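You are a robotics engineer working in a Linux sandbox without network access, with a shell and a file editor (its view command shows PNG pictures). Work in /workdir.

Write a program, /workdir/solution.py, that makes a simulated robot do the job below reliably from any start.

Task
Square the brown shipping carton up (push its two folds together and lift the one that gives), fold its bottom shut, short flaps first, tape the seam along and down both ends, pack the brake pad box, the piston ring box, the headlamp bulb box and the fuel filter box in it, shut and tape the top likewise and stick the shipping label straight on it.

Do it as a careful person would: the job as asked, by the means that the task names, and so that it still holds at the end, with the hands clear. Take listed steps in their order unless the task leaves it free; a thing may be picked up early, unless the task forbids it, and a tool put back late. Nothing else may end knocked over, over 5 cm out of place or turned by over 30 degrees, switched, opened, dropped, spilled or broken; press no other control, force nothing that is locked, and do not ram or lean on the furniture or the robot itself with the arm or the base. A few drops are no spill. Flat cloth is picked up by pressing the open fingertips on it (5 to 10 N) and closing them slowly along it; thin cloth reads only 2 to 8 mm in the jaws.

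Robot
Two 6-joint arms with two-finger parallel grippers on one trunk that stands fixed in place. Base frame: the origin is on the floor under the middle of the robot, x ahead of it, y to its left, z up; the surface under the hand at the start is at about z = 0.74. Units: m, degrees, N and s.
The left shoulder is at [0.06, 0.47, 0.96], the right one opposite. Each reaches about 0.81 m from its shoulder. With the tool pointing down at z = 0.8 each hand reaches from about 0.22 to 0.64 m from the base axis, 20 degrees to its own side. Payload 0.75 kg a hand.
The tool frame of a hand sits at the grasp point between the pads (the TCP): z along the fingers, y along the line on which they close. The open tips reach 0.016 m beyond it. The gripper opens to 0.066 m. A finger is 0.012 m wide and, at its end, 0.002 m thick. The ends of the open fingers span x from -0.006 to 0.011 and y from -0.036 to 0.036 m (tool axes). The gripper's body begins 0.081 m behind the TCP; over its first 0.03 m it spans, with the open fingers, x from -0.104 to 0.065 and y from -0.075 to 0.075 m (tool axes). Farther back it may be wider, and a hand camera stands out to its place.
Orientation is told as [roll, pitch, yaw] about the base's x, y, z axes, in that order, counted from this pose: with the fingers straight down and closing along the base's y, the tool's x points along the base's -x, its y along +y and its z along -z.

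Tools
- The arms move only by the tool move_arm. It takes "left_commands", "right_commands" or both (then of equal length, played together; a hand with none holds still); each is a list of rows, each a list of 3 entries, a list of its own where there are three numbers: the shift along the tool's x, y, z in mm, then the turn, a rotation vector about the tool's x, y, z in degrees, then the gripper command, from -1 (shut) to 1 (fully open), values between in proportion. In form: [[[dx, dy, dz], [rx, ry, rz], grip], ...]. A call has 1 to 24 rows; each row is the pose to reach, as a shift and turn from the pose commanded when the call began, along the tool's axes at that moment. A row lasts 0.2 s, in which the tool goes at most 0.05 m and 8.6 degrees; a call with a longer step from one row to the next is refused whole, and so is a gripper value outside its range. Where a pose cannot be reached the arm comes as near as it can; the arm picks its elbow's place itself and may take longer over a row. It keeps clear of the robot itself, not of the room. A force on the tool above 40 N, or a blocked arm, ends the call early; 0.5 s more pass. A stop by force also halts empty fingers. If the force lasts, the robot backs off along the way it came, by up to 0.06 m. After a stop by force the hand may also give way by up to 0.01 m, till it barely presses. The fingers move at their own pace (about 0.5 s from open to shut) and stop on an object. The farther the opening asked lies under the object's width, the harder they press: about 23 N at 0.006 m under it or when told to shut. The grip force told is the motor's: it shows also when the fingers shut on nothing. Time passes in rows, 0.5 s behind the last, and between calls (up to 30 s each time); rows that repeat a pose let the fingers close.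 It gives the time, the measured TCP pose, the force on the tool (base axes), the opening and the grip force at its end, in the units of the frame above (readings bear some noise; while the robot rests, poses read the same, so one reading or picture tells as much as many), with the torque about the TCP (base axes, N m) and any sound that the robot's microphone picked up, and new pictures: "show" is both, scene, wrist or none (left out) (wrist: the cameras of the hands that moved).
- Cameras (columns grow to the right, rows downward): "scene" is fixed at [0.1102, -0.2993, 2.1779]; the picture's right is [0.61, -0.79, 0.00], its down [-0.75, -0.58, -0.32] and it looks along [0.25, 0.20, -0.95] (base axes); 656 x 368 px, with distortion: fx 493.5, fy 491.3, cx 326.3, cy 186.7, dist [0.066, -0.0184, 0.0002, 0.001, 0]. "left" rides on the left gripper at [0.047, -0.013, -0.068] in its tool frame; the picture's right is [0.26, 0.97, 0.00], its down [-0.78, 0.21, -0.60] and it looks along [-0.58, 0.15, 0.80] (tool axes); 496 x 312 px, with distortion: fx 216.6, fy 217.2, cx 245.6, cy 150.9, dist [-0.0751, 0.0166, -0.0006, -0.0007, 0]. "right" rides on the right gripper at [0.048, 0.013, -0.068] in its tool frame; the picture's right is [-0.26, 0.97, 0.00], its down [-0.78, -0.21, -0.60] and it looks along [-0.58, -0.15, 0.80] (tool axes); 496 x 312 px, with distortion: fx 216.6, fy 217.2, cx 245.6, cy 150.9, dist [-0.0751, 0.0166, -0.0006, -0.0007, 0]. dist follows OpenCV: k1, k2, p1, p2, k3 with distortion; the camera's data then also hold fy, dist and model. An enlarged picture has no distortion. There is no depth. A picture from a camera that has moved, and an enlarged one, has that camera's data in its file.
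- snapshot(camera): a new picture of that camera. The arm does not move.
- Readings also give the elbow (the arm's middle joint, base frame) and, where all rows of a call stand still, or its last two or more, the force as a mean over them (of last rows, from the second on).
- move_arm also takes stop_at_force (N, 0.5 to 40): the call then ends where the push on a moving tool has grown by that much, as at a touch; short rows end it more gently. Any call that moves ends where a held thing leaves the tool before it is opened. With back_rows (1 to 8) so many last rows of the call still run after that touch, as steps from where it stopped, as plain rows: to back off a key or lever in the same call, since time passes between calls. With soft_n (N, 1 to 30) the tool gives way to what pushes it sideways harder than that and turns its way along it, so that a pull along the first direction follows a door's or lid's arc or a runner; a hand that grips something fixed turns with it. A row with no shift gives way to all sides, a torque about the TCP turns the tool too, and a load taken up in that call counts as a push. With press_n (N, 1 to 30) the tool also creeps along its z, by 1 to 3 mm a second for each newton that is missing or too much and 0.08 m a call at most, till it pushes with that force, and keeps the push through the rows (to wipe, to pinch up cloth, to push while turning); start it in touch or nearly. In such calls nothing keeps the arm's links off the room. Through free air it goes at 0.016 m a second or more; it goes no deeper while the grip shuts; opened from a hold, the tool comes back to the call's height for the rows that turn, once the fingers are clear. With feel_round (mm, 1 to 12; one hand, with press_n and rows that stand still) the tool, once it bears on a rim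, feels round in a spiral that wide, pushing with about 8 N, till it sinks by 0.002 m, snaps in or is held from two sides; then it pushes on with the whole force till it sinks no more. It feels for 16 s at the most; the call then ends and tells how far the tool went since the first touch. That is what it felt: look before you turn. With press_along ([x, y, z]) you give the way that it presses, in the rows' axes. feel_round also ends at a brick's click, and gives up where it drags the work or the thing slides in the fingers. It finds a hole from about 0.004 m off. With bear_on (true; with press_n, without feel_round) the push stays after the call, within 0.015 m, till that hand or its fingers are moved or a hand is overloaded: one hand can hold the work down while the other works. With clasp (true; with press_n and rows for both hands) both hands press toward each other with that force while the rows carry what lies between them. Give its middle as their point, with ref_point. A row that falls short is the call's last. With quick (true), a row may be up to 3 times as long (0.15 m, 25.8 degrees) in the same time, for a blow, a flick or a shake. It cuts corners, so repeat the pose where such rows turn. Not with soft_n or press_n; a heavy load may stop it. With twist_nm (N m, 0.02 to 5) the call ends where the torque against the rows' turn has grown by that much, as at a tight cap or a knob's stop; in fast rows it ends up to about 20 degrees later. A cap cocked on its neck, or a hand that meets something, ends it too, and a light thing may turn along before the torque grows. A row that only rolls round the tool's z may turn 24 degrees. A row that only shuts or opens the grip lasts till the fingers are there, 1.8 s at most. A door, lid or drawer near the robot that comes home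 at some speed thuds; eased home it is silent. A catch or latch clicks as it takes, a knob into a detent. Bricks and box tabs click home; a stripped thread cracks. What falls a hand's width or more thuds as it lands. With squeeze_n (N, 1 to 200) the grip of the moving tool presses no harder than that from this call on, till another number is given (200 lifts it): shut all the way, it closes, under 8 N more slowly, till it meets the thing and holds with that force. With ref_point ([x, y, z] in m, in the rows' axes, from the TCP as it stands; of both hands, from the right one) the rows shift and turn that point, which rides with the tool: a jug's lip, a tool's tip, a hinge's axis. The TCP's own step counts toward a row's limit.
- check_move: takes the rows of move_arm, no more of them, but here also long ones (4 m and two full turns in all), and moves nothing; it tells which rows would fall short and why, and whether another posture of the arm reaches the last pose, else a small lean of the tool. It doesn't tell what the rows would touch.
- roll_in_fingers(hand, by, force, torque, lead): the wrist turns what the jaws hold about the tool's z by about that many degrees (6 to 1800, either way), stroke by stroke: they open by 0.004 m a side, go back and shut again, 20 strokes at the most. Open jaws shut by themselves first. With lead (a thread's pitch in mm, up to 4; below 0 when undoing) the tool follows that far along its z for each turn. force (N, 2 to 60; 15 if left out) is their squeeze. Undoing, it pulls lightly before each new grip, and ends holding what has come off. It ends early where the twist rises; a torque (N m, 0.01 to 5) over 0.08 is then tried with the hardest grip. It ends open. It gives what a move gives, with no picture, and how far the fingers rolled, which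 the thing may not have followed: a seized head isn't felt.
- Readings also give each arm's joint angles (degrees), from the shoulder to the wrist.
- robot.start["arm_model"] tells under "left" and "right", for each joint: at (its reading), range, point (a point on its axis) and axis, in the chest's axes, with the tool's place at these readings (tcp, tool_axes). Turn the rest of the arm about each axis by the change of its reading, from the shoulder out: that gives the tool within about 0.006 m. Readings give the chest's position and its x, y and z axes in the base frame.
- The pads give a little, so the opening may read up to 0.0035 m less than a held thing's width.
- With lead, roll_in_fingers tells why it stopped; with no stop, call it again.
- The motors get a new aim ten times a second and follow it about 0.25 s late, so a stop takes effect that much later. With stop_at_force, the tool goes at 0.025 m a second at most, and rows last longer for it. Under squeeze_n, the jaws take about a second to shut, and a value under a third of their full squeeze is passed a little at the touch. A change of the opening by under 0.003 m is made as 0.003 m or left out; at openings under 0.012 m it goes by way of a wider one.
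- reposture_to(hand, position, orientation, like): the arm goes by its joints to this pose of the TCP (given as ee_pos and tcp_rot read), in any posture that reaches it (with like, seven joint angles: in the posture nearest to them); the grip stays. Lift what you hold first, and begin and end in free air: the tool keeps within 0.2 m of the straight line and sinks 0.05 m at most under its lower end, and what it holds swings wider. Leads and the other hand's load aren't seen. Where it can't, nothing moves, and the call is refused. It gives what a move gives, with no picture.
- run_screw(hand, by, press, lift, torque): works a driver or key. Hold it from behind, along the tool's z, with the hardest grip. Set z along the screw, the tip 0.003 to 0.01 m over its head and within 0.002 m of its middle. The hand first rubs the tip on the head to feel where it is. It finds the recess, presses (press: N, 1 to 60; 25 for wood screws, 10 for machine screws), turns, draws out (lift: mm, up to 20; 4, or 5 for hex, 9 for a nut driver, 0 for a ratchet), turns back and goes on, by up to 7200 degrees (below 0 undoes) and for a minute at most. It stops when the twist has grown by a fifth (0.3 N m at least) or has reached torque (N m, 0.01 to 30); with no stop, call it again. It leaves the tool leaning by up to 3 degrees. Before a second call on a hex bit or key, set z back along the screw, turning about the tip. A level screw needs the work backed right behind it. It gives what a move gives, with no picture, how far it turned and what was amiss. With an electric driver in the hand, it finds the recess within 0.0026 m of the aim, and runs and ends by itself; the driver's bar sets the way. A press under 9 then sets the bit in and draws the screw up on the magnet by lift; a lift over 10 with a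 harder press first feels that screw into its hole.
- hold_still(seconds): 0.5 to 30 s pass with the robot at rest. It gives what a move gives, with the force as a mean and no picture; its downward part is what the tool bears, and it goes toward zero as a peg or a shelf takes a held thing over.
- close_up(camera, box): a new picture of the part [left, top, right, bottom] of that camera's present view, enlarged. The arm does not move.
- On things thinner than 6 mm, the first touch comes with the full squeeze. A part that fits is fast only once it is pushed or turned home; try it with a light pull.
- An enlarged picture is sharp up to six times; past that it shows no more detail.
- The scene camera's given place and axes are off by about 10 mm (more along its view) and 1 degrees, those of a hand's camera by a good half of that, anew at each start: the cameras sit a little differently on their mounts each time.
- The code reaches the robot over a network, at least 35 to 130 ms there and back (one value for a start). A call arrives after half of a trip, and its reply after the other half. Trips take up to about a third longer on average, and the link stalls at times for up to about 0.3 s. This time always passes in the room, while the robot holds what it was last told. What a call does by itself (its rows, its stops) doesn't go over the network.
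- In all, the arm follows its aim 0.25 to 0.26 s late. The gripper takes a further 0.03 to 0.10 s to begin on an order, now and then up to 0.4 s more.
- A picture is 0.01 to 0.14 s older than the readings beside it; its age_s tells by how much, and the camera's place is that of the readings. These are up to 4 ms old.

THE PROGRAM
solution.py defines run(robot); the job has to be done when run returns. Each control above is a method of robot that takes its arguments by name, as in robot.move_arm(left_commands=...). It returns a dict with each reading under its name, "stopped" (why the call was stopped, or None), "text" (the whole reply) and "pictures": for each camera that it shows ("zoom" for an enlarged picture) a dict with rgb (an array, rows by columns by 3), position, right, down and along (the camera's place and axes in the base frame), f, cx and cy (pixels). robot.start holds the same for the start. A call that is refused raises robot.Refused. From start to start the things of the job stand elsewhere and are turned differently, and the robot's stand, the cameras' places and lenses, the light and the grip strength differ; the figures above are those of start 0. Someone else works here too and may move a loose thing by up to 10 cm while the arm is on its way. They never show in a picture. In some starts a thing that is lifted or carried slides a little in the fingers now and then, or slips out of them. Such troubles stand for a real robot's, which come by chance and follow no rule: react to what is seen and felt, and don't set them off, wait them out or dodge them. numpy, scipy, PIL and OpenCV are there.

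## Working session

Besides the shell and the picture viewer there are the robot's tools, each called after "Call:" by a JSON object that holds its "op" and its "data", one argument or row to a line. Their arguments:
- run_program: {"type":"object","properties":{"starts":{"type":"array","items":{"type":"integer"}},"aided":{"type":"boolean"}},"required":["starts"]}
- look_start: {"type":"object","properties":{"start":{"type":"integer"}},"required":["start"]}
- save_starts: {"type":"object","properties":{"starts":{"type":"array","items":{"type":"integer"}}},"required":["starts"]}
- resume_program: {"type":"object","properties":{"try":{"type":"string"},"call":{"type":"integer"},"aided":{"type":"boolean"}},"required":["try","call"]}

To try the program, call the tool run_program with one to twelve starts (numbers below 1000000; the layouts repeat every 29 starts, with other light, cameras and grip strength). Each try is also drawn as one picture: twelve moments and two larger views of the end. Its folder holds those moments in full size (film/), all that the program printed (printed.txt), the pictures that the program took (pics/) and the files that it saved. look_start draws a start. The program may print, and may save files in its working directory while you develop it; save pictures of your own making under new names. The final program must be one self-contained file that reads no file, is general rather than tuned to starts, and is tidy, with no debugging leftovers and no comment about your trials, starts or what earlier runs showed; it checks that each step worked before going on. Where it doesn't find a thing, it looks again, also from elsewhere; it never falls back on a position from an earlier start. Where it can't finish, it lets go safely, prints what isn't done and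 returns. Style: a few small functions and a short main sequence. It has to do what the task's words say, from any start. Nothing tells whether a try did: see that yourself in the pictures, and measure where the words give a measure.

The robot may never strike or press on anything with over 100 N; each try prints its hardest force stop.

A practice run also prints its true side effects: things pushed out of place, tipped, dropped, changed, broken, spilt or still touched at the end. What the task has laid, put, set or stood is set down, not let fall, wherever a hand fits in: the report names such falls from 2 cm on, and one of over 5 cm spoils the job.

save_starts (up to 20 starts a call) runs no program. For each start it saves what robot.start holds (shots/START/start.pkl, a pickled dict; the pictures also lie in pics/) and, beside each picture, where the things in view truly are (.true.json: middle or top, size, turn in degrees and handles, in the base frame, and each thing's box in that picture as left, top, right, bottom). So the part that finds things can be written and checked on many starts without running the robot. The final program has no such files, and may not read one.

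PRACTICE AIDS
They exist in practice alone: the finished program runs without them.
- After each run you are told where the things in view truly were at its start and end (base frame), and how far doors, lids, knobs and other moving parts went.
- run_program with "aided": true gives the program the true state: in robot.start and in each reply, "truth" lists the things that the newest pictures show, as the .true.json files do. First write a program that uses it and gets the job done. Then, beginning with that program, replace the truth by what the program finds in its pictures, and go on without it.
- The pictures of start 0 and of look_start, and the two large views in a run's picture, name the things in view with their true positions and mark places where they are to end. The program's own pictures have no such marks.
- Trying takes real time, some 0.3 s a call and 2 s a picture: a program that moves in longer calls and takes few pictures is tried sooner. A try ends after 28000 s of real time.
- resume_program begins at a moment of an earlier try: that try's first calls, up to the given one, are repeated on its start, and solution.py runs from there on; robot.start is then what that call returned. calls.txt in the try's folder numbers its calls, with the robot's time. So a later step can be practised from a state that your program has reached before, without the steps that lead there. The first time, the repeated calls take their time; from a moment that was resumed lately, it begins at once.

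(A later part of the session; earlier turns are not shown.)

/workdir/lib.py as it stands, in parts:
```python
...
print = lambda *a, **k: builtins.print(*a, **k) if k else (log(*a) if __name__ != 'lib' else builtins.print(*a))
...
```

```bash
cd /workdir; ls; cat lib.py; cat mk.sh; cat e2.py; cat e4.py
```

```text
__pycache__
e1.py
e2.py
e3.py
e4.py
e5.py
lib.py
mk.sh
mont.py
pics
rect.py
runs
shots
solution.py
start0
v
import numpy as np, cv2, pickle, time
from PIL import Image
from scipy.spatial.transform import Rotation as Rot
np.set_printoptions(precision=3, suppress=True, linewidth=200)
X, Y, Z = np.eye(3)
R0 = np.diag([-1., 1., -1.])
HANDS = ('left', 'right')
def V(*a): return np.array(a, float)
def unit(v): v = np.asarray(v, float); return v / np.linalg.norm(v)
def rot(axis, deg): return Rot.from_rotvec(unit(axis) * np.radians(deg)).as_matrix()
def rotvec(R): return np.degrees(Rot.from_matrix(R).as_rotvec())
def rpy(r, p, y): return Rot.from_euler('xyz', [r, p, y], degrees=True).as_matrix() @ R0
def aim(z, y=None, x=None):
    z = unit(z)
    if y is None: y = np.cross(z, x)
    y = unit(np.asarray(y, float) - np.dot(y, z) * z)
    return np.column_stack([np.cross(y, z), y, z])
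def pose(p, R=np.eye(3)):
    T = np.eye(4); T[:3, :3] = R; T[:3, 3] = p; return T
inv = np.linalg.inv
def at(T, p): return np.asarray(p, float) @ T[:3, :3].T + T[:3, 3]
def shifted(T, d): return pose(T[:3, 3] + d, T[:3, :3])
def blend(A, B, t):
    w = Rot.from_matrix(A[:3, :3].T @ B[:3, :3]).as_rotvec()
    return pose(A[:3, 3] + t * (B[:3, 3] - A[:3, 3]), A[:3, :3] @ Rot.from_rotvec(w * t).as_matrix())
def gap(A, B):
    return np.linalg.norm(A[:3, 3] - B[:3, 3]), np.linalg.norm(rotvec(A[:3, :3].T @ B[:3, :3]))
def turned(T, point, axis, deg):
    R = rot(axis, deg); return pose(point + R @ (T[:3, 3] - point), R @ T[:3, :3])

# kinematics: q = yaw, shoulder, elbow, forearm roll, wrist pitch, tool roll
SIDE = {'left': 1, 'right': -1}
LO = V(-175, -104, 2, -175, -105, -175); HI = V(175, 70, 178, 175, 126, 175)
def fk(h, q, links=False):
    s = SIDE[h]; p = V(.06, .47 * s, .96)
    R = rot(Z, -s * q[0]) @ rot(Y, q[1]); e = p + R @ V(.06, 0, .3)
    R = R @ rot(Y, q[2]); w = e + R @ V(0, 0, .3)
    R = R @ rot(Z, -s * q[3]) @ rot(Y, q[4]) @ rot(Z, -s * q[5])
    T = pose(w + R[:, 2] * .2, R)
    return (T, p, e, w) if links else T
def ik(h, T, near=None):
    """Returns (q, stretch): stretch is the wrist's distance from the shoulder (max .606)."""
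    s = SIDE[h]; d = T[:3, 3] - .2 * T[:3, 2] - V(.06, .47 * s, .96)
    az = np.degrees(np.arctan2(d[1], d[0])); r = np.hypot(d[0], d[1]); D = np.linalg.norm(d)
    a, b = np.hypot(.06, .3), .3; Dc = min(D, a + b - 1e-6)
    up = np.degrees(np.arctan2(r, d[2]) - np.arccos((a * a + Dc * Dc - b * b) / (2 * a * Dc)))
    bend = 180 - np.degrees(np.arccos((a * a + b * b - Dc * Dc) / (2 * a * b)))
    q1, q2 = up - 11.31, bend + 11.31
    M = (rot(Z, az) @ rot(Y, q1 + q2)).T @ T[:3, :3]
    q4 = np.degrees(np.arccos(np.clip(M[2, 2], -1, 1)))
    q3 = np.degrees(np.arctan2(M[1, 2], M[0, 2])); q5 = np.degrees(np.arctan2(M[2, 1], -M[2, 0]))
    wrap = lambda x: (x + 180) % 360 - 180
    c = [V(-s * az, q1, q2, -s * q3, q4, -s * q5), V(-s * az, q1, q2, wrap(-s * q3 + 180), -q4, wrap(-s * q5 + 180))]
    if near is None: near = V(0, 0, 0, 0, 90, 0)
    c.sort(key=lambda q: np.abs(q - near)[3:].sum())
    return c[0], D

def trace(h, poses, q):
    out = []; worst = ''
    for i, T in enumerate(poses):
        n, D = ik(h, T, q)
        n[[3, 5]] += 360 * np.round((q - n)[[3, 5]] / 360)
        if D > .602: worst += f' reach{i}:{D:.3f}'
        elif (n < LO + 1).any() or (n > HI - 1).any(): worst += f' limit{i}:{n.round()}'
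        elif i and np.abs(n - q).max() > 35: worst += f' jump{i}:{q.round()}>{n.round()}'
        q = n; out.append(n)
    return np.array(out), worst

class Bot:
    def __init__(s, robot):
        s.robot = robot; s.last = robot.start; s.truth = {}; s.n = 0; s.mem = {}
        s.grip = {h: float(np.clip(robot.start[h + '_finger_gap'] / .033 - 1, -1, 1)) for h in HANDS}
        for h in HANDS:
            if robot.start[h + '_grasp_force'] > 3: s.grip[h] = -1
        s.note(robot.start)
        s.cmd = {h: s.T(h) for h in HANDS}
    def note(s, r):
        if 'left_ee_pos' in r: s.last = r
        for t in r.get('truth') or []: s.truth[t['name'].replace('brown shipping carton ', '')] = t
        return r
    def call(s, name, **kw):
        s.dump(); s.n += 1
        return s.note(getattr(s.robot, name)(**kw))
    def dump(s):
        with open('state.pkl', 'ab') as f: pickle.dump(dict(n=s.n, cmd=s.cmd, grip=s.grip, truth=s.truth, mem=s.mem, meas={h: s.T(h) for h in HANDS}), f)
    def T(s, h): return pose(s.last[h + '_ee_pos'], rpy(*s.last[h + '_tcp_rot']))
    def q(s, h): return np.delete(np.array(s.last[h + '_joint angles'], float), 2)
    def F(s, h): return np.array(s.last[h + '_ft_force'], float)
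    def gap(s, h): return s.last[h + '_finger_gap']
    def move(s, left=None, right=None, v=.15, w=35, grip=None, start=None, rest=0, **kw):
        """Paths are lists of poses (equal length if both)."""
        P = {h: ([p] if isinstance(p, np.ndarray) else list(p)) for h, p in (('left', left), ('right', right)) if p is not None}
        n = max(len(p) for p in P.values())
        for h in P:
            P[h] = [s.cmd[h]] + P[h] + [P[h][-1]] * (n - len(P[h]))
        s.grip.update(grip or {})
        rows = {h: [P[h][0]] for h in P}
        for i in range(n):
            k = max(max(g[0] / (v * .2), g[1] / (w * .2)) for g in (gap(P[h][i], P[h][i + 1]) for h in P))
            k = max(1, int(np.ceil(k - 1e-6)))
            for h in P: rows[h] += [blend(P[h][i], P[h][i + 1], (j + 1) / k) for j in range(k)]
        for h in P: rows[h] += [rows[h][-1]] * rest
        N = len(next(iter(rows.values()))) - 1
        for h in P:
            bad = trace(h, rows[h], s.q(h))[1]
            if bad: print('   PLAN', s.n + 1, h, bad[:200])
        for i in range(0, N, 24):
            a = dict(kw)
            if i + 24 < N: a.pop('show', None)
            for h in P:
                B = inv(rows[h][i])
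                a[h + '_commands'] = [[((B @ T)[:3, 3] * 1000).tolist(), rotvec((B @ T)[:3, :3]).tolist(), float(s.grip[h])] for T in rows[h][i + 1:i + 25]]
            r = s.call('move_arm', **a)
            for h in P: s.cmd[h] = rows[h][min(i + 24, N)]
            extra = [l for l in r['text'].split('\n') if not l.startswith(('left', 'right', 'chest', 'time_s', 'stops so'))]
            if extra: print('   NOTE', s.n, ' | '.join(extra)[:400])
            if r['stopped']:
                for h in HANDS: s.cmd[h] = s.T(h) if h in P else s.cmd[h]
                break
        return r
    def go(s, left=None, right=None, tol=.003, **kw):
        show = kw.pop('show', None)
        r = s.move(left, right, **kw)
        end = {h: (p if isinstance(p, np.ndarray) else p[-1]) for h, p in (('left', left), ('right', right)) if p is not None}
        for _ in range(2):
            if r['stopped']: break
            off = {h: pose(s.cmd[h][:3, 3] + T[:3, 3] - s.T(h)[:3, 3], T[:3, :3] @ s.T(h)[:3, :3].T @ s.cmd[h][:3, :3]) for h, T in end.items() if gap(s.T(h), T)[0] > tol or gap(s.T(h), T)[1] > 2}
            if not off: break
            r = s.move(**off)
        return r
    def raw(s, **kw):
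        r = s.call('move_arm', **kw)
        extra = [l for l in r['text'].split('\n') if not l.startswith(('left', 'right', 'chest', 'time_s', 'stops so'))]
        if extra: print('   NOTE', s.n, ' | '.join(extra)[:400])
        return r
    def hand(s, rest=3, squeeze=None, **g):
        s.grip.update(g)
        kw = {h + '_commands': [[[0, 0, 0], [0, 0, 0], float(v)]] * rest for h, v in g.items()}
        if squeeze: kw['squeeze_n'] = squeeze
        return s.call('move_arm', **kw)
    def jump(s, h, T, like=None):
        e = Rot.from_matrix(T[:3, :3] @ R0).as_euler('xyz', degrees=True)
        kw = {} if like is None else {'like': np.insert(like, 2, 0).tolist()}
        r = s.call('reposture_to', hand=h, position=T[:3, 3].tolist(), orientation=e.tolist(), **kw)
        if r['stopped']: print('   JUMP', r['stopped'])
        s.cmd[h] = s.T(h) if r['stopped'] else T
        return r
    def snap(s, cam, name=None):
        p = s.call('snapshot', camera=cam)['pictures'][cam]
        if name: s.save(p, name)
        return p
    def zoom(s, cam, box, name=None):
        p = s.call('close_up', camera=cam, box=[int(round(b)) for b in box])['pictures']['zoom']
        if name: s.save(p, name)
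        return p
    def save(s, p, name):
        Image.fromarray(p['rgb']).save(name + '.png')
        pickle.dump(dict(p, last={k: v for k, v in s.last.items() if k != 'pictures'}, truth=dict(s.truth)), open(name + '.pkl', 'wb'))
    def see(s, point, size, name, cam='scene'):
        p = s.scene if cam == 'scene' else s.snap(cam)
        u = project(p, point); d = np.linalg.norm(point - p['position']); r = size / d * p['f']
        H, W = p['rgb'].shape[:2]
        u = np.clip(u, 5, [W - 5, H - 5])
        return s.zoom(cam, [max(0, u[0] - r), max(0, u[1] - r * .57), min(W, u[0] + r), min(H, u[1] + r * .57)], name)
    def state(s, tag=''):
        print(f'[{s.n}] t={s.last["time_s"]} {tag}')
        for h in HANDS:
            print('    ', h[0], np.array(s.last[h + '_ee_pos']), s.last[h + '_tcp_rot'], 'F', s.last[h + '_ft_force'], 'gap', s.gap(h), 'q', s.q(h).round().astype(int))
    def angles(s):
        return ' '.join(f"{''.join(w[0] for w in k.split())}={t['now']:.0f}" for k, t in sorted(s.truth.items()) if 'now' in t)

def project(p, P):
    d = np.asarray(P, float) - p['position']
    x, y, z = d @ p['right'], d @ p['down'], d @ p['along']
    x, y = x / z, y / z
    if 'dist' in p:
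        k1, k2, p1, p2 = p['dist'][:4]; r2 = x * x + y * y; f = 1 + k1 * r2 + k2 * r2 * r2
        x, y = x * f + 2 * p1 * x * y + p2 * (r2 + 2 * x * x), y * f + p1 * (r2 + 2 * y * y) + 2 * p2 * x * y
    return np.stack([x * p['f'] + p['cx'], y * p.get('fy', p['f']) + p['cy']], -1)
def rays(p, uv):
    uv = np.asarray(uv, float)
    K = np.array([[p['f'], 0, p['cx']], [0, p.get('fy', p['f']), p['cy']], [0, 0, 1]])
    n = cv2.undistortPoints(uv.reshape(-1, 1, 2), K, np.asarray(p.get('dist', np.zeros(5)), float)).reshape(uv.shape)
    return n[..., :1] * p['right'] + n[..., 1:] * p['down'] + p['along']
def on_plane(p, uv, z):
    d = rays(p, uv); return p['position'] + d * ((z - p['position'][2]) / d[..., 2:])
CAM = {'left': (V(.047, -.013, -.068), V(-.58, .15, .80)), 'right': (V(.048, .013, -.068), V(-.58, -.15, .80))}
def begin(robot):
    b = Bot(robot)
    if 'STATE' in globals():
        import base64; b.__dict__.update(pickle.loads(base64.b64decode(STATE)))
    b.scene = (robot.start.get('pictures') or {}).get('scene') or b.snap('scene')
    return b
_log = []
def log(*a):
    with open('log.txt', 'a') as f: print(*a, file=f)
import builtins
print = lambda *a, **k: builtins.print(*a, **k) if k else (log(*a) if __name__ != 'lib' else builtins.print(*a))
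def tip(p, R, d=.016): return pose(np.asarray(p, float) - R[:, 2] * d, R)
def lean(az, tilt, roll=0):
    """Tool pointing `tilt` degrees off straight down, toward azimuth az; camera side below."""
    return rot(Z, az) @ rot(Y, -tilt) @ R0 @ rot(Z, roll)
def tips(b, h): return at(b.T(h), V(0, 0, .016))
#!/bin/bash
# usage: mk.sh [-r RUN CALL] files...
: > /tmp/state.py
if [ "$1" = "-r" ]; then
python3 - $2 $3 > /tmp/state.py <<'PY'
import sys, pickle, base64, glob
f=open(glob.glob(f'runs/{int(sys.argv[1]):03d}_*/state.pkl')[0],'rb'); got=None
while True:
    try: s=pickle.load(f)
    except EOFError: break
    if s['n']==int(sys.argv[2]): got=s
assert got
print('STATE =', repr(base64.b64encode(pickle.dumps(got))))
PY
shift 3
fi
cat /tmp/state.py lib.py "$@" > solution.py; python3 -m py_compile solution.py && echo ok
def run(robot):
    b = begin(robot)
    RL, RR = lean(-90, 30, 90), lean(90, 30, -90)
    def rep(*a): log(b.n, *a, 'L', tips(b,'left'), b.F('left'), 'R', tips(b,'right'), b.F('right'), b.truth['left wall']['now'], b.truth['left wall']['pivot'], b.truth['back wall']['pivot'])
    b.move(left=tip(V(.47,.265,.80), lean(0,0)), right=tip(V(.47,-.21,.85), RR), grip=dict(left=-1,right=-1))
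    b.move(left=tip(V(.47,.265,.742), lean(0,0)), v=.05)
    b.move(left=tip(V(.46,.21,.742), lean(0,0)), v=.05, show='scene'); rep('pushed')
    b.move(left=tip(V(.46,.23,.80), lean(0,0)))
    b.move(left=tip(V(.46,.23,.80), RL))
    zr=.751
    y=b.truth['left wall']['pivot'][1]-.075; x=b.truth['left wall']['pivot'][0]
    b.jump('left',tip(V(x,.258+y,.78), RL)); b.jump('right',tip(V(x,-.178+y,.78), RR))
    b.go(left=tip(V(x,.256+y,.748), RL), right=tip(V(x,-.176+y,zr+.003), RR), v=.06, tol=.002); rep('at')
    b.move(left=shifted(b.cmd['left'],V(0,0,-.008)), right=shifted(b.cmd['right'],V(0,0,-.003)), v=.03); rep('at')
    b.move(left=shifted(b.cmd['left'],V(-.003,-.022,0)), right=shifted(b.cmd['right'],V(-.003,.022,0)), v=.06, show='wrist'); rep('in')
    for k in range(3):
        b.move(left=shifted(b.cmd['left'],V(-.006,-.012,0)), right=shifted(b.cmd['right'],V(-.006,.012,.002)), v=.06, show='wrist'); rep('in')
    b.move(right=shifted(b.cmd['right'],V(0,0,.03)),v=.03, show='wrist'); rep('lift')
    A = V(x,.245+y,.741); B = V(x,.005+y,.744)
    for th,pre in ((15,.035),(25,.025),(35,.02),(45,.015),(55,.012),(65,.01),(75,.01),(85,.01),(95,.01)):
        C = B+.172*V(0,-np.cos(np.radians(th)),np.sin(np.radians(th)))
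        s = V(0,-.06*min(1,th/60),0)
        b.move(left=tip(A+s+pre*V(-.4,-1,0), lean(-90,30+17*min(1,max(0,th-30)/40),90)), right=tip(C+s+pre*V(-.4,1,0),lean(90,30+20*min(1,th/40),-90)), v=.05, w=15, show='both'); rep(th)
        if th in (45,95): b.see(V(.47,.04,.8),.3,f's{th}')
    b.move(right=shifted(b.cmd['right'],V(0,-.05,0)), show='both'); rep('off')
    b.move(right=shifted(b.cmd['right'],V(0,-.1,0.05)), show='both'); rep('off')
    b.call('hold_still',seconds=10); b.see(V(.47,.04,.8),.3,'s2'); b.snap('scene'); rep('10 s')
    b.dump()
def run(robot):
    b = begin(robot)
    def rep(*a): log(b.n, *a, 'L', tips(b,'left'), b.F('left'), 'R', tips(b,'right'), b.F('right'), b.angles(), b.truth['back wall']['pivot'])
    b.move(right=shifted(b.cmd['right'],V(0,-.008,-.002)), v=.03)
    b.move(left=shifted(b.cmd['left'],V(0,.035,.02)), v=.05)
    b.move(left=shifted(b.cmd['left'],V(0,.02,.12)))
    b.jump('left', pose(V(.3,.35,1.05),lean(0,0)), like=V(20,0,100,0,80,20))
    B=V(.472,-.077,.744); RR=b.cmd['right'][:3,:3]
    def P(th,r=.176,dz=-.003): return tip(B+r*V(0,-np.cos(np.radians(th)),np.sin(np.radians(th)))+V(0,0,dz),RR)
    for th in (100,110,120,130,140,150):
        b.move(right=P(th+3), v=.04, show='scene'); rep(th)
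    for th in (135,120,110,100,90,80,70):
        b.move(right=P(th,.176+max(0,110-th)*.0005,0), v=.04, show='scene'); rep(th)
    b.move(right=shifted(b.cmd['right'],V(0,-.05,.03)), v=.03, show='scene'); rep('off')
    b.see(V(.47,.04,.8),.3,'s2')
    b.dump()
```

View /workdir/start0/pics/000_scene.png

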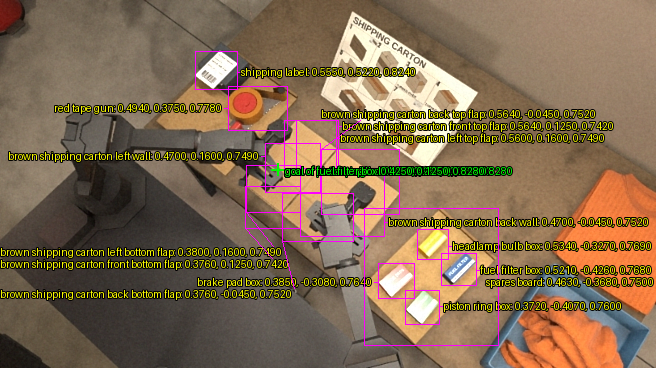

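```bash
cd /workdir; ls runs/ runs/015_start0 v; cat runs/015_start0/log.txt | cut -c1-260; cat e5.py; cat mont.py; cat shots/0/pics/000_scene.true.json | python3 -c "
import json,sys
d=json.load(sys.stdin)
for t in (d if isinstance(d,list) else d.get('things',d)): print(t)"
```

```text
runs/:
003_start0
004_start0
005_start0
006_start0
007_start0
008_start0
009_start0
010_start0
011_start0
012_start0
013_start0
014_start0
015_start0

runs/015_start0:
calls.txt
film
film.png
log.txt
pics
printed.txt
s2.pkl
s2.png
solution.py
state.pkl

v:
a.png
layouts.txt
m0.png
m1.png
m2.png
s0.png
s1.png
s2.png
s3.png
w0.png
w1.png
w2.png
w3.png
   PLAN 29 right  limit0:[ 31.  30.  87.  59.  50. 176.] limit1:[ 30.  30.  88.  59.  50. 175.] limit2:[ 30.  29.  88.  59.  51. 174.]
   PLAN 33 right  limit0:[ 30.  29.  88.  59.  51. 174.] limit1:[ 30.  30.  87.  59.  50. 176.] limit2:[ 31.  31.  85.  59.  50. 177.] limit3:[ 32.  32.  84.  58.  50. 178.] limit4:[ 32.  33.  82.  58.  50. 179.] limi
33 100 L [0.302 0.349 1.029] [ 4.3 -1.7  0.4] R [ 0.472 -0.063  0.919] [-2.8 -2.9 10.8] bbf=0 btf=0 bw=84 fbf=1 ftf=0 lbf=0 ltf=0 lw=96 rbf=0 rtf=-0 rw=96 [0.479, -0.058, 0.913]
   PLAN 34 right  limit0:[ 33.  34.  80.  57.  50. 180.] limit1:[ 34.  35.  79.  57.  49. 181.] limit2:[ 34.  36.  78.  57.  49. 182.] limit3:[ 35.  37.  77.  57.  49. 183.] limit4:[ 36.  38.  75.  56.  48. 183.]
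34 110 L [0.301 0.349 1.029] [ 4.5 -2.1  0.8] R [ 0.47  -0.04   0.915] [ 0.3  1.  12.2] bbf=0 btf=0 bw=76 fbf=1 ftf=0 lbf=0 ltf=0 lw=104 rbf=0 rtf=-0 rw=104 [0.478, -0.035, 0.908]
   PLAN 35 right  limit0:[ 36.  38.  75.  56.  48. 183.] limit1:[ 36.  39.  74.  56.  48. 184.] limit2:[ 37.  40.  73.  56.  48. 185.] limit3:[ 38.  41.  71.  56.  47. 185.] limit4:[ 38.  42.  70.  55.  47. 186.]
35 120 L [0.301 0.35  1.029] [ 4.  -2.2  0.4] R [ 0.464 -0.009  0.897] [0.9 1.9 7.5] bbf=0 btf=0 bw=59 fbf=1 ftf=0 lbf=0 ltf=0 lw=121 rbf=0 rtf=-0 rw=121 [0.47, -0.004, 0.89]
   PLAN 36 right  limit0:[ 38.  42.  70.  55.  47. 186.] limit1:[ 39.  43.  69.  55.  47. 186.] limit2:[ 39.  45.  68.  55.  46. 187.] limit3:[ 40.  46.  66.  55.  46. 187.] limit4:[ 40.  47.  65.  55.  46. 188.]
36 130 L [0.301 0.35  1.029] [ 3.7 -1.9 -0.1] R [ 0.462 -0.01   0.891] [0.5 2.7 7. ] bbf=0 btf=0 bw=56 fbf=1 ftf=0 lbf=0 ltf=0 lw=124 rbf=0 rtf=-0 rw=124 [0.469, -0.005, 0.884]
   PLAN 37 right  limit0:[ 40.  47.  65.  55.  46. 188.] limit1:[ 41.  48.  64.  55.  45. 188.] limit2:[ 41.  50.  62.  55.  45. 189.] limit3:[ 41.  51.  61.  55.  45. 189.] limit4:[ 42.  52.  60.  54.  45. 189.]
37 140 L [0.301 0.35  1.029] [ 3.6 -1.8  0.4] R [0.467 0.004 0.872] [-5.9 -7.  11.4] bbf=0 btf=0 bw=45 fbf=1 ftf=0 lbf=0 ltf=0 lw=135 rbf=0 rtf=-0 rw=135 [0.473, 0.008, 0.864]
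   PLAN 38 right  limit0:[ 42.  52.  60.  54.  45. 189.] limit1:[ 42.  53.  58.  54.  44. 190.] limit2:[ 42.  55.  57.  54.  44. 190.] limit3:[ 43.  56.  56.  54.  44. 190.] limit4:[ 43.  57.  54.  54.  44. 190.]
38 150 L [0.301 0.35  1.029] [ 2.8 -1.2 -0.4] R [0.477 0.021 0.871] [ -9.  -11.2  24.5] bbf=0 btf=0 bw=45 fbf=1 ftf=0 lbf=0 ltf=0 lw=135 rbf=0 rtf=-0 rw=135 [0.483, 0.026, 0.863]
   PLAN 39 right  limit0:[ 43.  57.  54.  54.  44. 190.] limit1:[ 43.  56.  56.  54.  44. 190.] limit2:[ 42.  55.  57.  55.  44. 190.] limit3:[ 42.  54.  58.  55.  44. 189.] limit4:[ 42.  52.  60.  55.  44. 189.] limi
39 135 L [0.301 0.35  1.029] [ 2.4 -1.   0.2] R [ 0.46  -0.006  0.872] [ 5.9  6.6 -0.6] bbf=0 btf=0 bw=45 fbf=1 ftf=0 lbf=0 ltf=0 lw=135 rbf=0 rtf=-0 rw=135 [0.467, -0.002, 0.864]
   PLAN 40 right  limit0:[ 41.  48.  64.  54.  46. 189.] limit1:[ 40.  47.  65.  55.  46. 188.] limit2:[ 40.  45.  66.  55.  46. 188.] limit3:[ 39.  44.  68.  55.  47. 187.] limit4:[ 38.  43.  69.  55.  47. 187.] limi
40 120 L [0.3   0.35  1.029] [ 1.5 -1.1  0.2] R [ 0.462 -0.045  0.896] [ 6.3  5.4 -1.6] bbf=0 btf=0 bw=58 fbf=1 ftf=0 lbf=0 ltf=0 lw=122 rbf=0 rtf=-0 rw=122 [0.468, -0.041, 0.888]
   PLAN 41 right  limit0:[ 37.  41.  71.  55.  48. 186.] limit1:[ 37.  40.  73.  56.  48. 185.] limit2:[ 36.  39.  74.  56.  48. 184.] limit3:[ 36.  37.  75.  56.  49. 184.] limit4:[ 35.  36.  77.  56.  49. 183.]
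41 110 L [0.3   0.35  1.029] [ 2.2 -1.7 -0.4] R [ 0.463 -0.073  0.91 ] [7.  3.5 0. ] bbf=0 btf=0 bw=69 fbf=1 ftf=0 lbf=0 ltf=0 lw=111 rbf=0 rtf=-0 rw=111 [0.469, -0.07, 0.902]
   PLAN 42 right  limit0:[ 35.  36.  77.  56.  49. 183.] limit1:[ 34.  35.  78.  56.  49. 182.] limit2:[ 34.  34.  79.  57.  50. 182.] limit3:[ 33.  33.  80.  57.  50. 181.] limit4:[ 32.  32.  81.  57.  51. 181.]
42 100 L [0.3   0.35  1.029] [ 2.3 -0.4  1. ] R [ 0.464 -0.103  0.92 ] [ 6.8  2.7 -3.3] bbf=0 btf=0 bw=80 fbf=1 ftf=0 lbf=0 ltf=0 lw=100 rbf=0 rtf=-0 rw=100 [0.47, -0.1, 0.911]
   PLAN 43 right  limit0:[ 32.  32.  81.  57.  51. 181.] limit1:[ 32.  32.  82.  57.  51. 180.] limit2:[ 31.  31.  83.  57.  52. 179.] limit3:[ 30.  30.  84.  57.  52. 179.] limit4:[ 30.  30.  85.  57.  52. 178.] limi
43 90 L [0.3   0.35  1.029] [ 1.4 -1.5  0. ] R [ 0.463 -0.136  0.929] [ 6.9  3.1 -2.8] bbf=0 btf=0 bw=91 fbf=1 ftf=0 lbf=0 ltf=0 lw=89 rbf=0 rtf=-0 rw=89 [0.471, -0.135, 0.913]
   PLAN 44 right  limit0:[ 29.  29.  86.  57.  53. 177.] limit1:[ 28.  28.  87.  57.  53. 177.] limit2:[ 27.  28.  87.  58.  54. 176.] limit3:[ 27.  27.  88.  58.  54. 175.] limit4:[ 26.  27.  89.  58.  54. 174.]
44 80 L [0.3   0.35  1.029] [ 2.3 -1.  -0.2] R [ 0.464 -0.169  0.931] [ 7.  3. -2.] bbf=0 btf=0 bw=92 fbf=1 ftf=0 lbf=0 ltf=0 lw=88 rbf=0 rtf=-0 rw=88 [0.471, -0.137, 0.913]
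45 70 L [0.3   0.35  1.029] [ 1.6 -0.8  0.8] R [ 0.464 -0.202  0.928] [ 7.6  1.6 -3.3] bbf=0 btf=0 bw=92 fbf=1 ftf=0 lbf=0 ltf=0 lw=88 rbf=0 rtf=-0 rw=88 [0.471, -0.137, 0.913]
46 off L [0.3   0.35  1.029] [ 2.4 -0.2 -0.5] R [ 0.464 -0.252  0.956] [ 5.8  1.6 -2.6] bbf=0 btf=0 bw=92 fbf=1 ftf=0 lbf=0 ltf=0 lw=88 rbf=0 rtf=-0 rw=88 [0.471, -0.137, 0.913]
def run(robot):
    b = begin(robot)
    h='left'
    def rep(t):
        T,C=b.T(h),b.cmd[h]; log(b.n,t,1000*(T[:3,3]-C[:3,3]),rotvec(T[:3,:3]@C[:3,:3].T), b.F(h), b.q(h))
    A=pose(V(.35,.3,1.0),lean(0,0)); 
    b.jump(h,A); rep('jump')
    for k in range(3):
        b.move(left=shifted(A,V(0,-.2,0))); rep('y')
        b.move(left=A); rep('back')
    b.jump(h,A); rep('jump')
    for k in range(3):
        b.move(left=pose(V(.45,.2,1.0),lean(-40,50,40))); rep('rot')
        b.move(left=A); rep('back')
    b.jump(h,A); rep('jump')
    for k in range(3):
        b.move(left=shifted(A,V(0,-.2,0)),rest=4); rep('y rest')
        b.move(left=A,rest=4); rep('back')
    b.jump(h,A); rep('jump')
    for k in range(3):
        for j in range(4): b.move(left=shifted(A,V(0,-.05*(j+1),0)))
        rep('y steps')
        b.move(left=A); rep('back')
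    b.dump()
import sys
from PIL import Image, ImageDraw
out,cols=sys.argv[1],int(sys.argv[2])
fs=sys.argv[3:]
sc=1.0
if fs[0].startswith('x'): 
    try: sc=float(fs[0][1:]); fs=fs[1:]
    except: pass
ims=[Image.open(f).convert('RGB') for f in fs]
ims=[i.resize((int(i.width*sc),int(i.height*sc)),Image.LANCZOS) for i in ims]
w=max(i.width for i in ims);h=max(i.height for i in ims)
rows=(len(ims)+cols-1)//cols
M=Image.new('RGB',(w*cols,h*rows))
for k,i in enumerate(ims):
    ImageDraw.Draw(i).text((3,3),fs[k].split('/')[-1],fill=(0,255,255))
    M.paste(i,((k%cols)*w,(k//cols)*h))
M.save(out)
{'name': 'brake pad box', 'centre': [0.385, -0.308, 0.764], 'size': [0.085, 0.052, 0.03], 'yaw': -11.0, 'tilt': 0, 'foot_top_z': [0.749, 0.779], 'box': [378, 263, 414, 298]}
{'name': 'brown shipping carton inside', 'top': [0.425, 0.125, 0.828], 'size': [0.228, 0.158], 'yaw': -90.0}
{'name': 'piston ring box', 'centre': [0.372, -0.407, 0.76], 'size': [0.075, 0.055, 0.022], 'yaw': -4.0, 'tilt': 0, 'foot_top_z': [0.749, 0.771], 'box': [405, 290, 439, 324]}
{'name': 'headlamp bulb box', 'centre': [0.534, -0.327, 0.769], 'size': [0.078, 0.04, 0.04], 'yaw': -6.0, 'tilt': 0, 'foot_top_z': [0.749, 0.789], 'box': [417, 229, 448, 259]}
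{'name': 'fuel filter box', 'centre': [0.521, -0.426, 0.768], 'size': [0.088, 0.038, 0.038], 'yaw': -9.0, 'tilt': 0, 'foot_top_z': [0.749, 0.787], 'box': [441, 253, 476, 285]}
{'name': 'shipping label', 'centre': [0.555, 0.522, 0.824], 'size': [0.076, 0.114, 0.0], 'yaw': -90.0, 'tilt': 0, 'foot_top_z': [0.823, 0.825], 'box': [195, 51, 237, 89]}
{'name': 'brown shipping carton left bottom flap', 'centre': [0.38, 0.16, 0.749], 'handles': [[0.345, 0.133, 0.75]], 'moves': 'turns', 'axis': [0.0, -1.0, 0.03], 'pivot': [0.423, 0.16, 0.749], 'now': 0.0, 'shut_open': [90.0, 0.0], 'box': [246, 165, 300, 212]}
{'name': 'brown shipping carton front bottom flap', 'centre': [0.376, 0.125, 0.742], 'handles': [[0.341, 0.164, 0.742]], 'moves': 'turns', 'axis': [0.0, 1.0, 0.0], 'pivot': [0.419, 0.125, 0.742], 'now': 0.0, 'shut_open': [90.0, 0.0], 'box': [245, 186, 300, 228]}
{'name': 'brown shipping carton left wall', 'centre': [0.47, 0.16, 0.749], 'moves': 'turns', 'axis': [-1.0, 0.0, 0.0], 'pivot': [0.47, 0.075, 0.75], 'now': 2.0, 'shut_open': [90.0, 0.0], 'box': [265, 143, 320, 192]}
{'name': 'brown shipping carton back bottom flap', 'centre': [0.376, -0.045, 0.752], 'handles': [[0.341, -0.084, 0.752]], 'moves': 'turns', 'axis': [0.0, -1.0, 0.0], 'pivot': [0.419, -0.045, 0.752], 'now': 0.0, 'shut_open': [90.0, 0.0], 'box': [282, 193, 353, 241]}
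{'name': 'brown shipping carton back wall', 'centre': [0.47, -0.045, 0.752], 'moves': 'turns', 'axis': [-1.0, 0.0, 0.0], 'pivot': [0.47, -0.165, 0.75], 'now': 178.0, 'shut_open': [90.0, 0.0], 'box': [300, 168, 384, 236]}
{'name': 'brown shipping carton left top flap', 'centre': [0.56, 0.16, 0.749], 'handles': [[0.595, 0.16, 0.749]], 'moves': 'turns', 'axis': [0.0, 1.0, -0.03], 'pivot': [0.517, 0.16, 0.749], 'now': 0.0, 'shut_open': [90.0, 0.0], 'box': [284, 120, 336, 168]}
{'name': 'brown shipping carton front top flap', 'centre': [0.564, 0.125, 0.742], 'handles': [[0.599, 0.125, 0.742]], 'moves': 'turns', 'axis': [0.0, -1.0, 0.0], 'pivot': [0.521, 0.125, 0.742], 'now': 0.0, 'shut_open': [90.0, 0.0], 'box': [296, 120, 338, 168]}
{'name': 'brown shipping carton back top flap', 'centre': [0.564, -0.045, 0.752], 'handles': [[0.599, -0.045, 0.752]], 'moves': 'turns', 'axis': [0.0, 1.0, 0.0], 'pivot': [0.521, -0.045, 0.752], 'now': 0.0, 'shut_open': [90.0, 0.0], 'box': [321, 149, 399, 214]}
{'name': 'spares board', 'centre': [0.463, -0.368, 0.75], 'size': [0.21, 0.34, 0.021], 'yaw': -97.0, 'tilt': 0, 'foot_top_z': [0.74, 0.761], 'box': [364, 208, 498, 345]}
{'name': 'red tape gun', 'centre': [0.494, 0.375, 0.778], 'size': [0.307, 0.125, 0.058], 'yaw': 0.0, 'tilt': 0, 'foot_top_z': [0.749, 0.807], 'handles': [[0.4, 0.358, 0.778]], 'box': [228, 86, 287, 130]}
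```

View /workdir/runs/015_start0/s2.png

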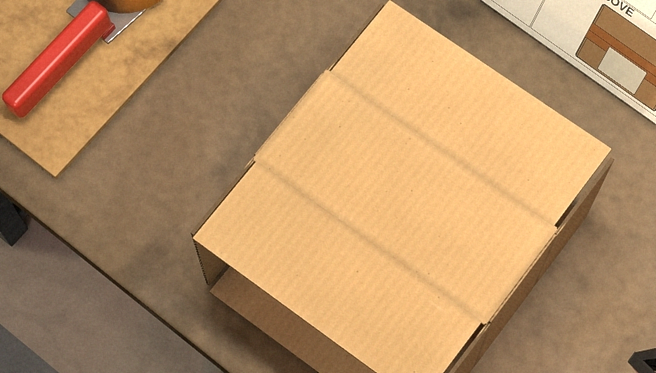

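```bash
cd /workdir; ls runs/003_start0 runs/004_start0 runs/005_start0 | head -80
```

```text
runs/003_start0:
calls.txt
film
film.png
pics
printed.txt
solution.py
z0.png
z1.png
z2.png
z3.png
z4.png
z5.png
z6.png
z7.png

runs/004_start0:
calls.txt
film
film.png
g0.pkl
g0.png
g1.pkl
g1.png
g2.pkl
g2.png
g3.pkl
g3.png
g4.pkl
g4.png
gs.pkl
gs.png
gs2.pkl
gs2.png
gz0.pkl
gz0.png
gz1.pkl
gz1.png
gz2.pkl
gz2.png
gz3.pkl
gz3.png
gz4.pkl
gz4.png
pics
printed.txt
s.pkl
s.png
solution.py

runs/005_start0:
calls.txt
film
film.png
l0.pkl
l0.png
l1.pkl
l1.png
l2.pkl
l2.png
log.txt
pics
printed.txt
r0.pkl
r0.png
r1.pkl
r1.png
r2.pkl
r2.png
s1.pkl
s1.png
s2.pkl
s2.png
solution.py
```

```bash
cd /workdir; python3 mont.py v/a.png 3 runs/004_start0/g{0,1,2,3,4}.png runs/004_start0/gs.png runs/004_start0/gz{0,1,2,3,4}.png runs/004_start0/gs2.png
```

```text
(no output)
```

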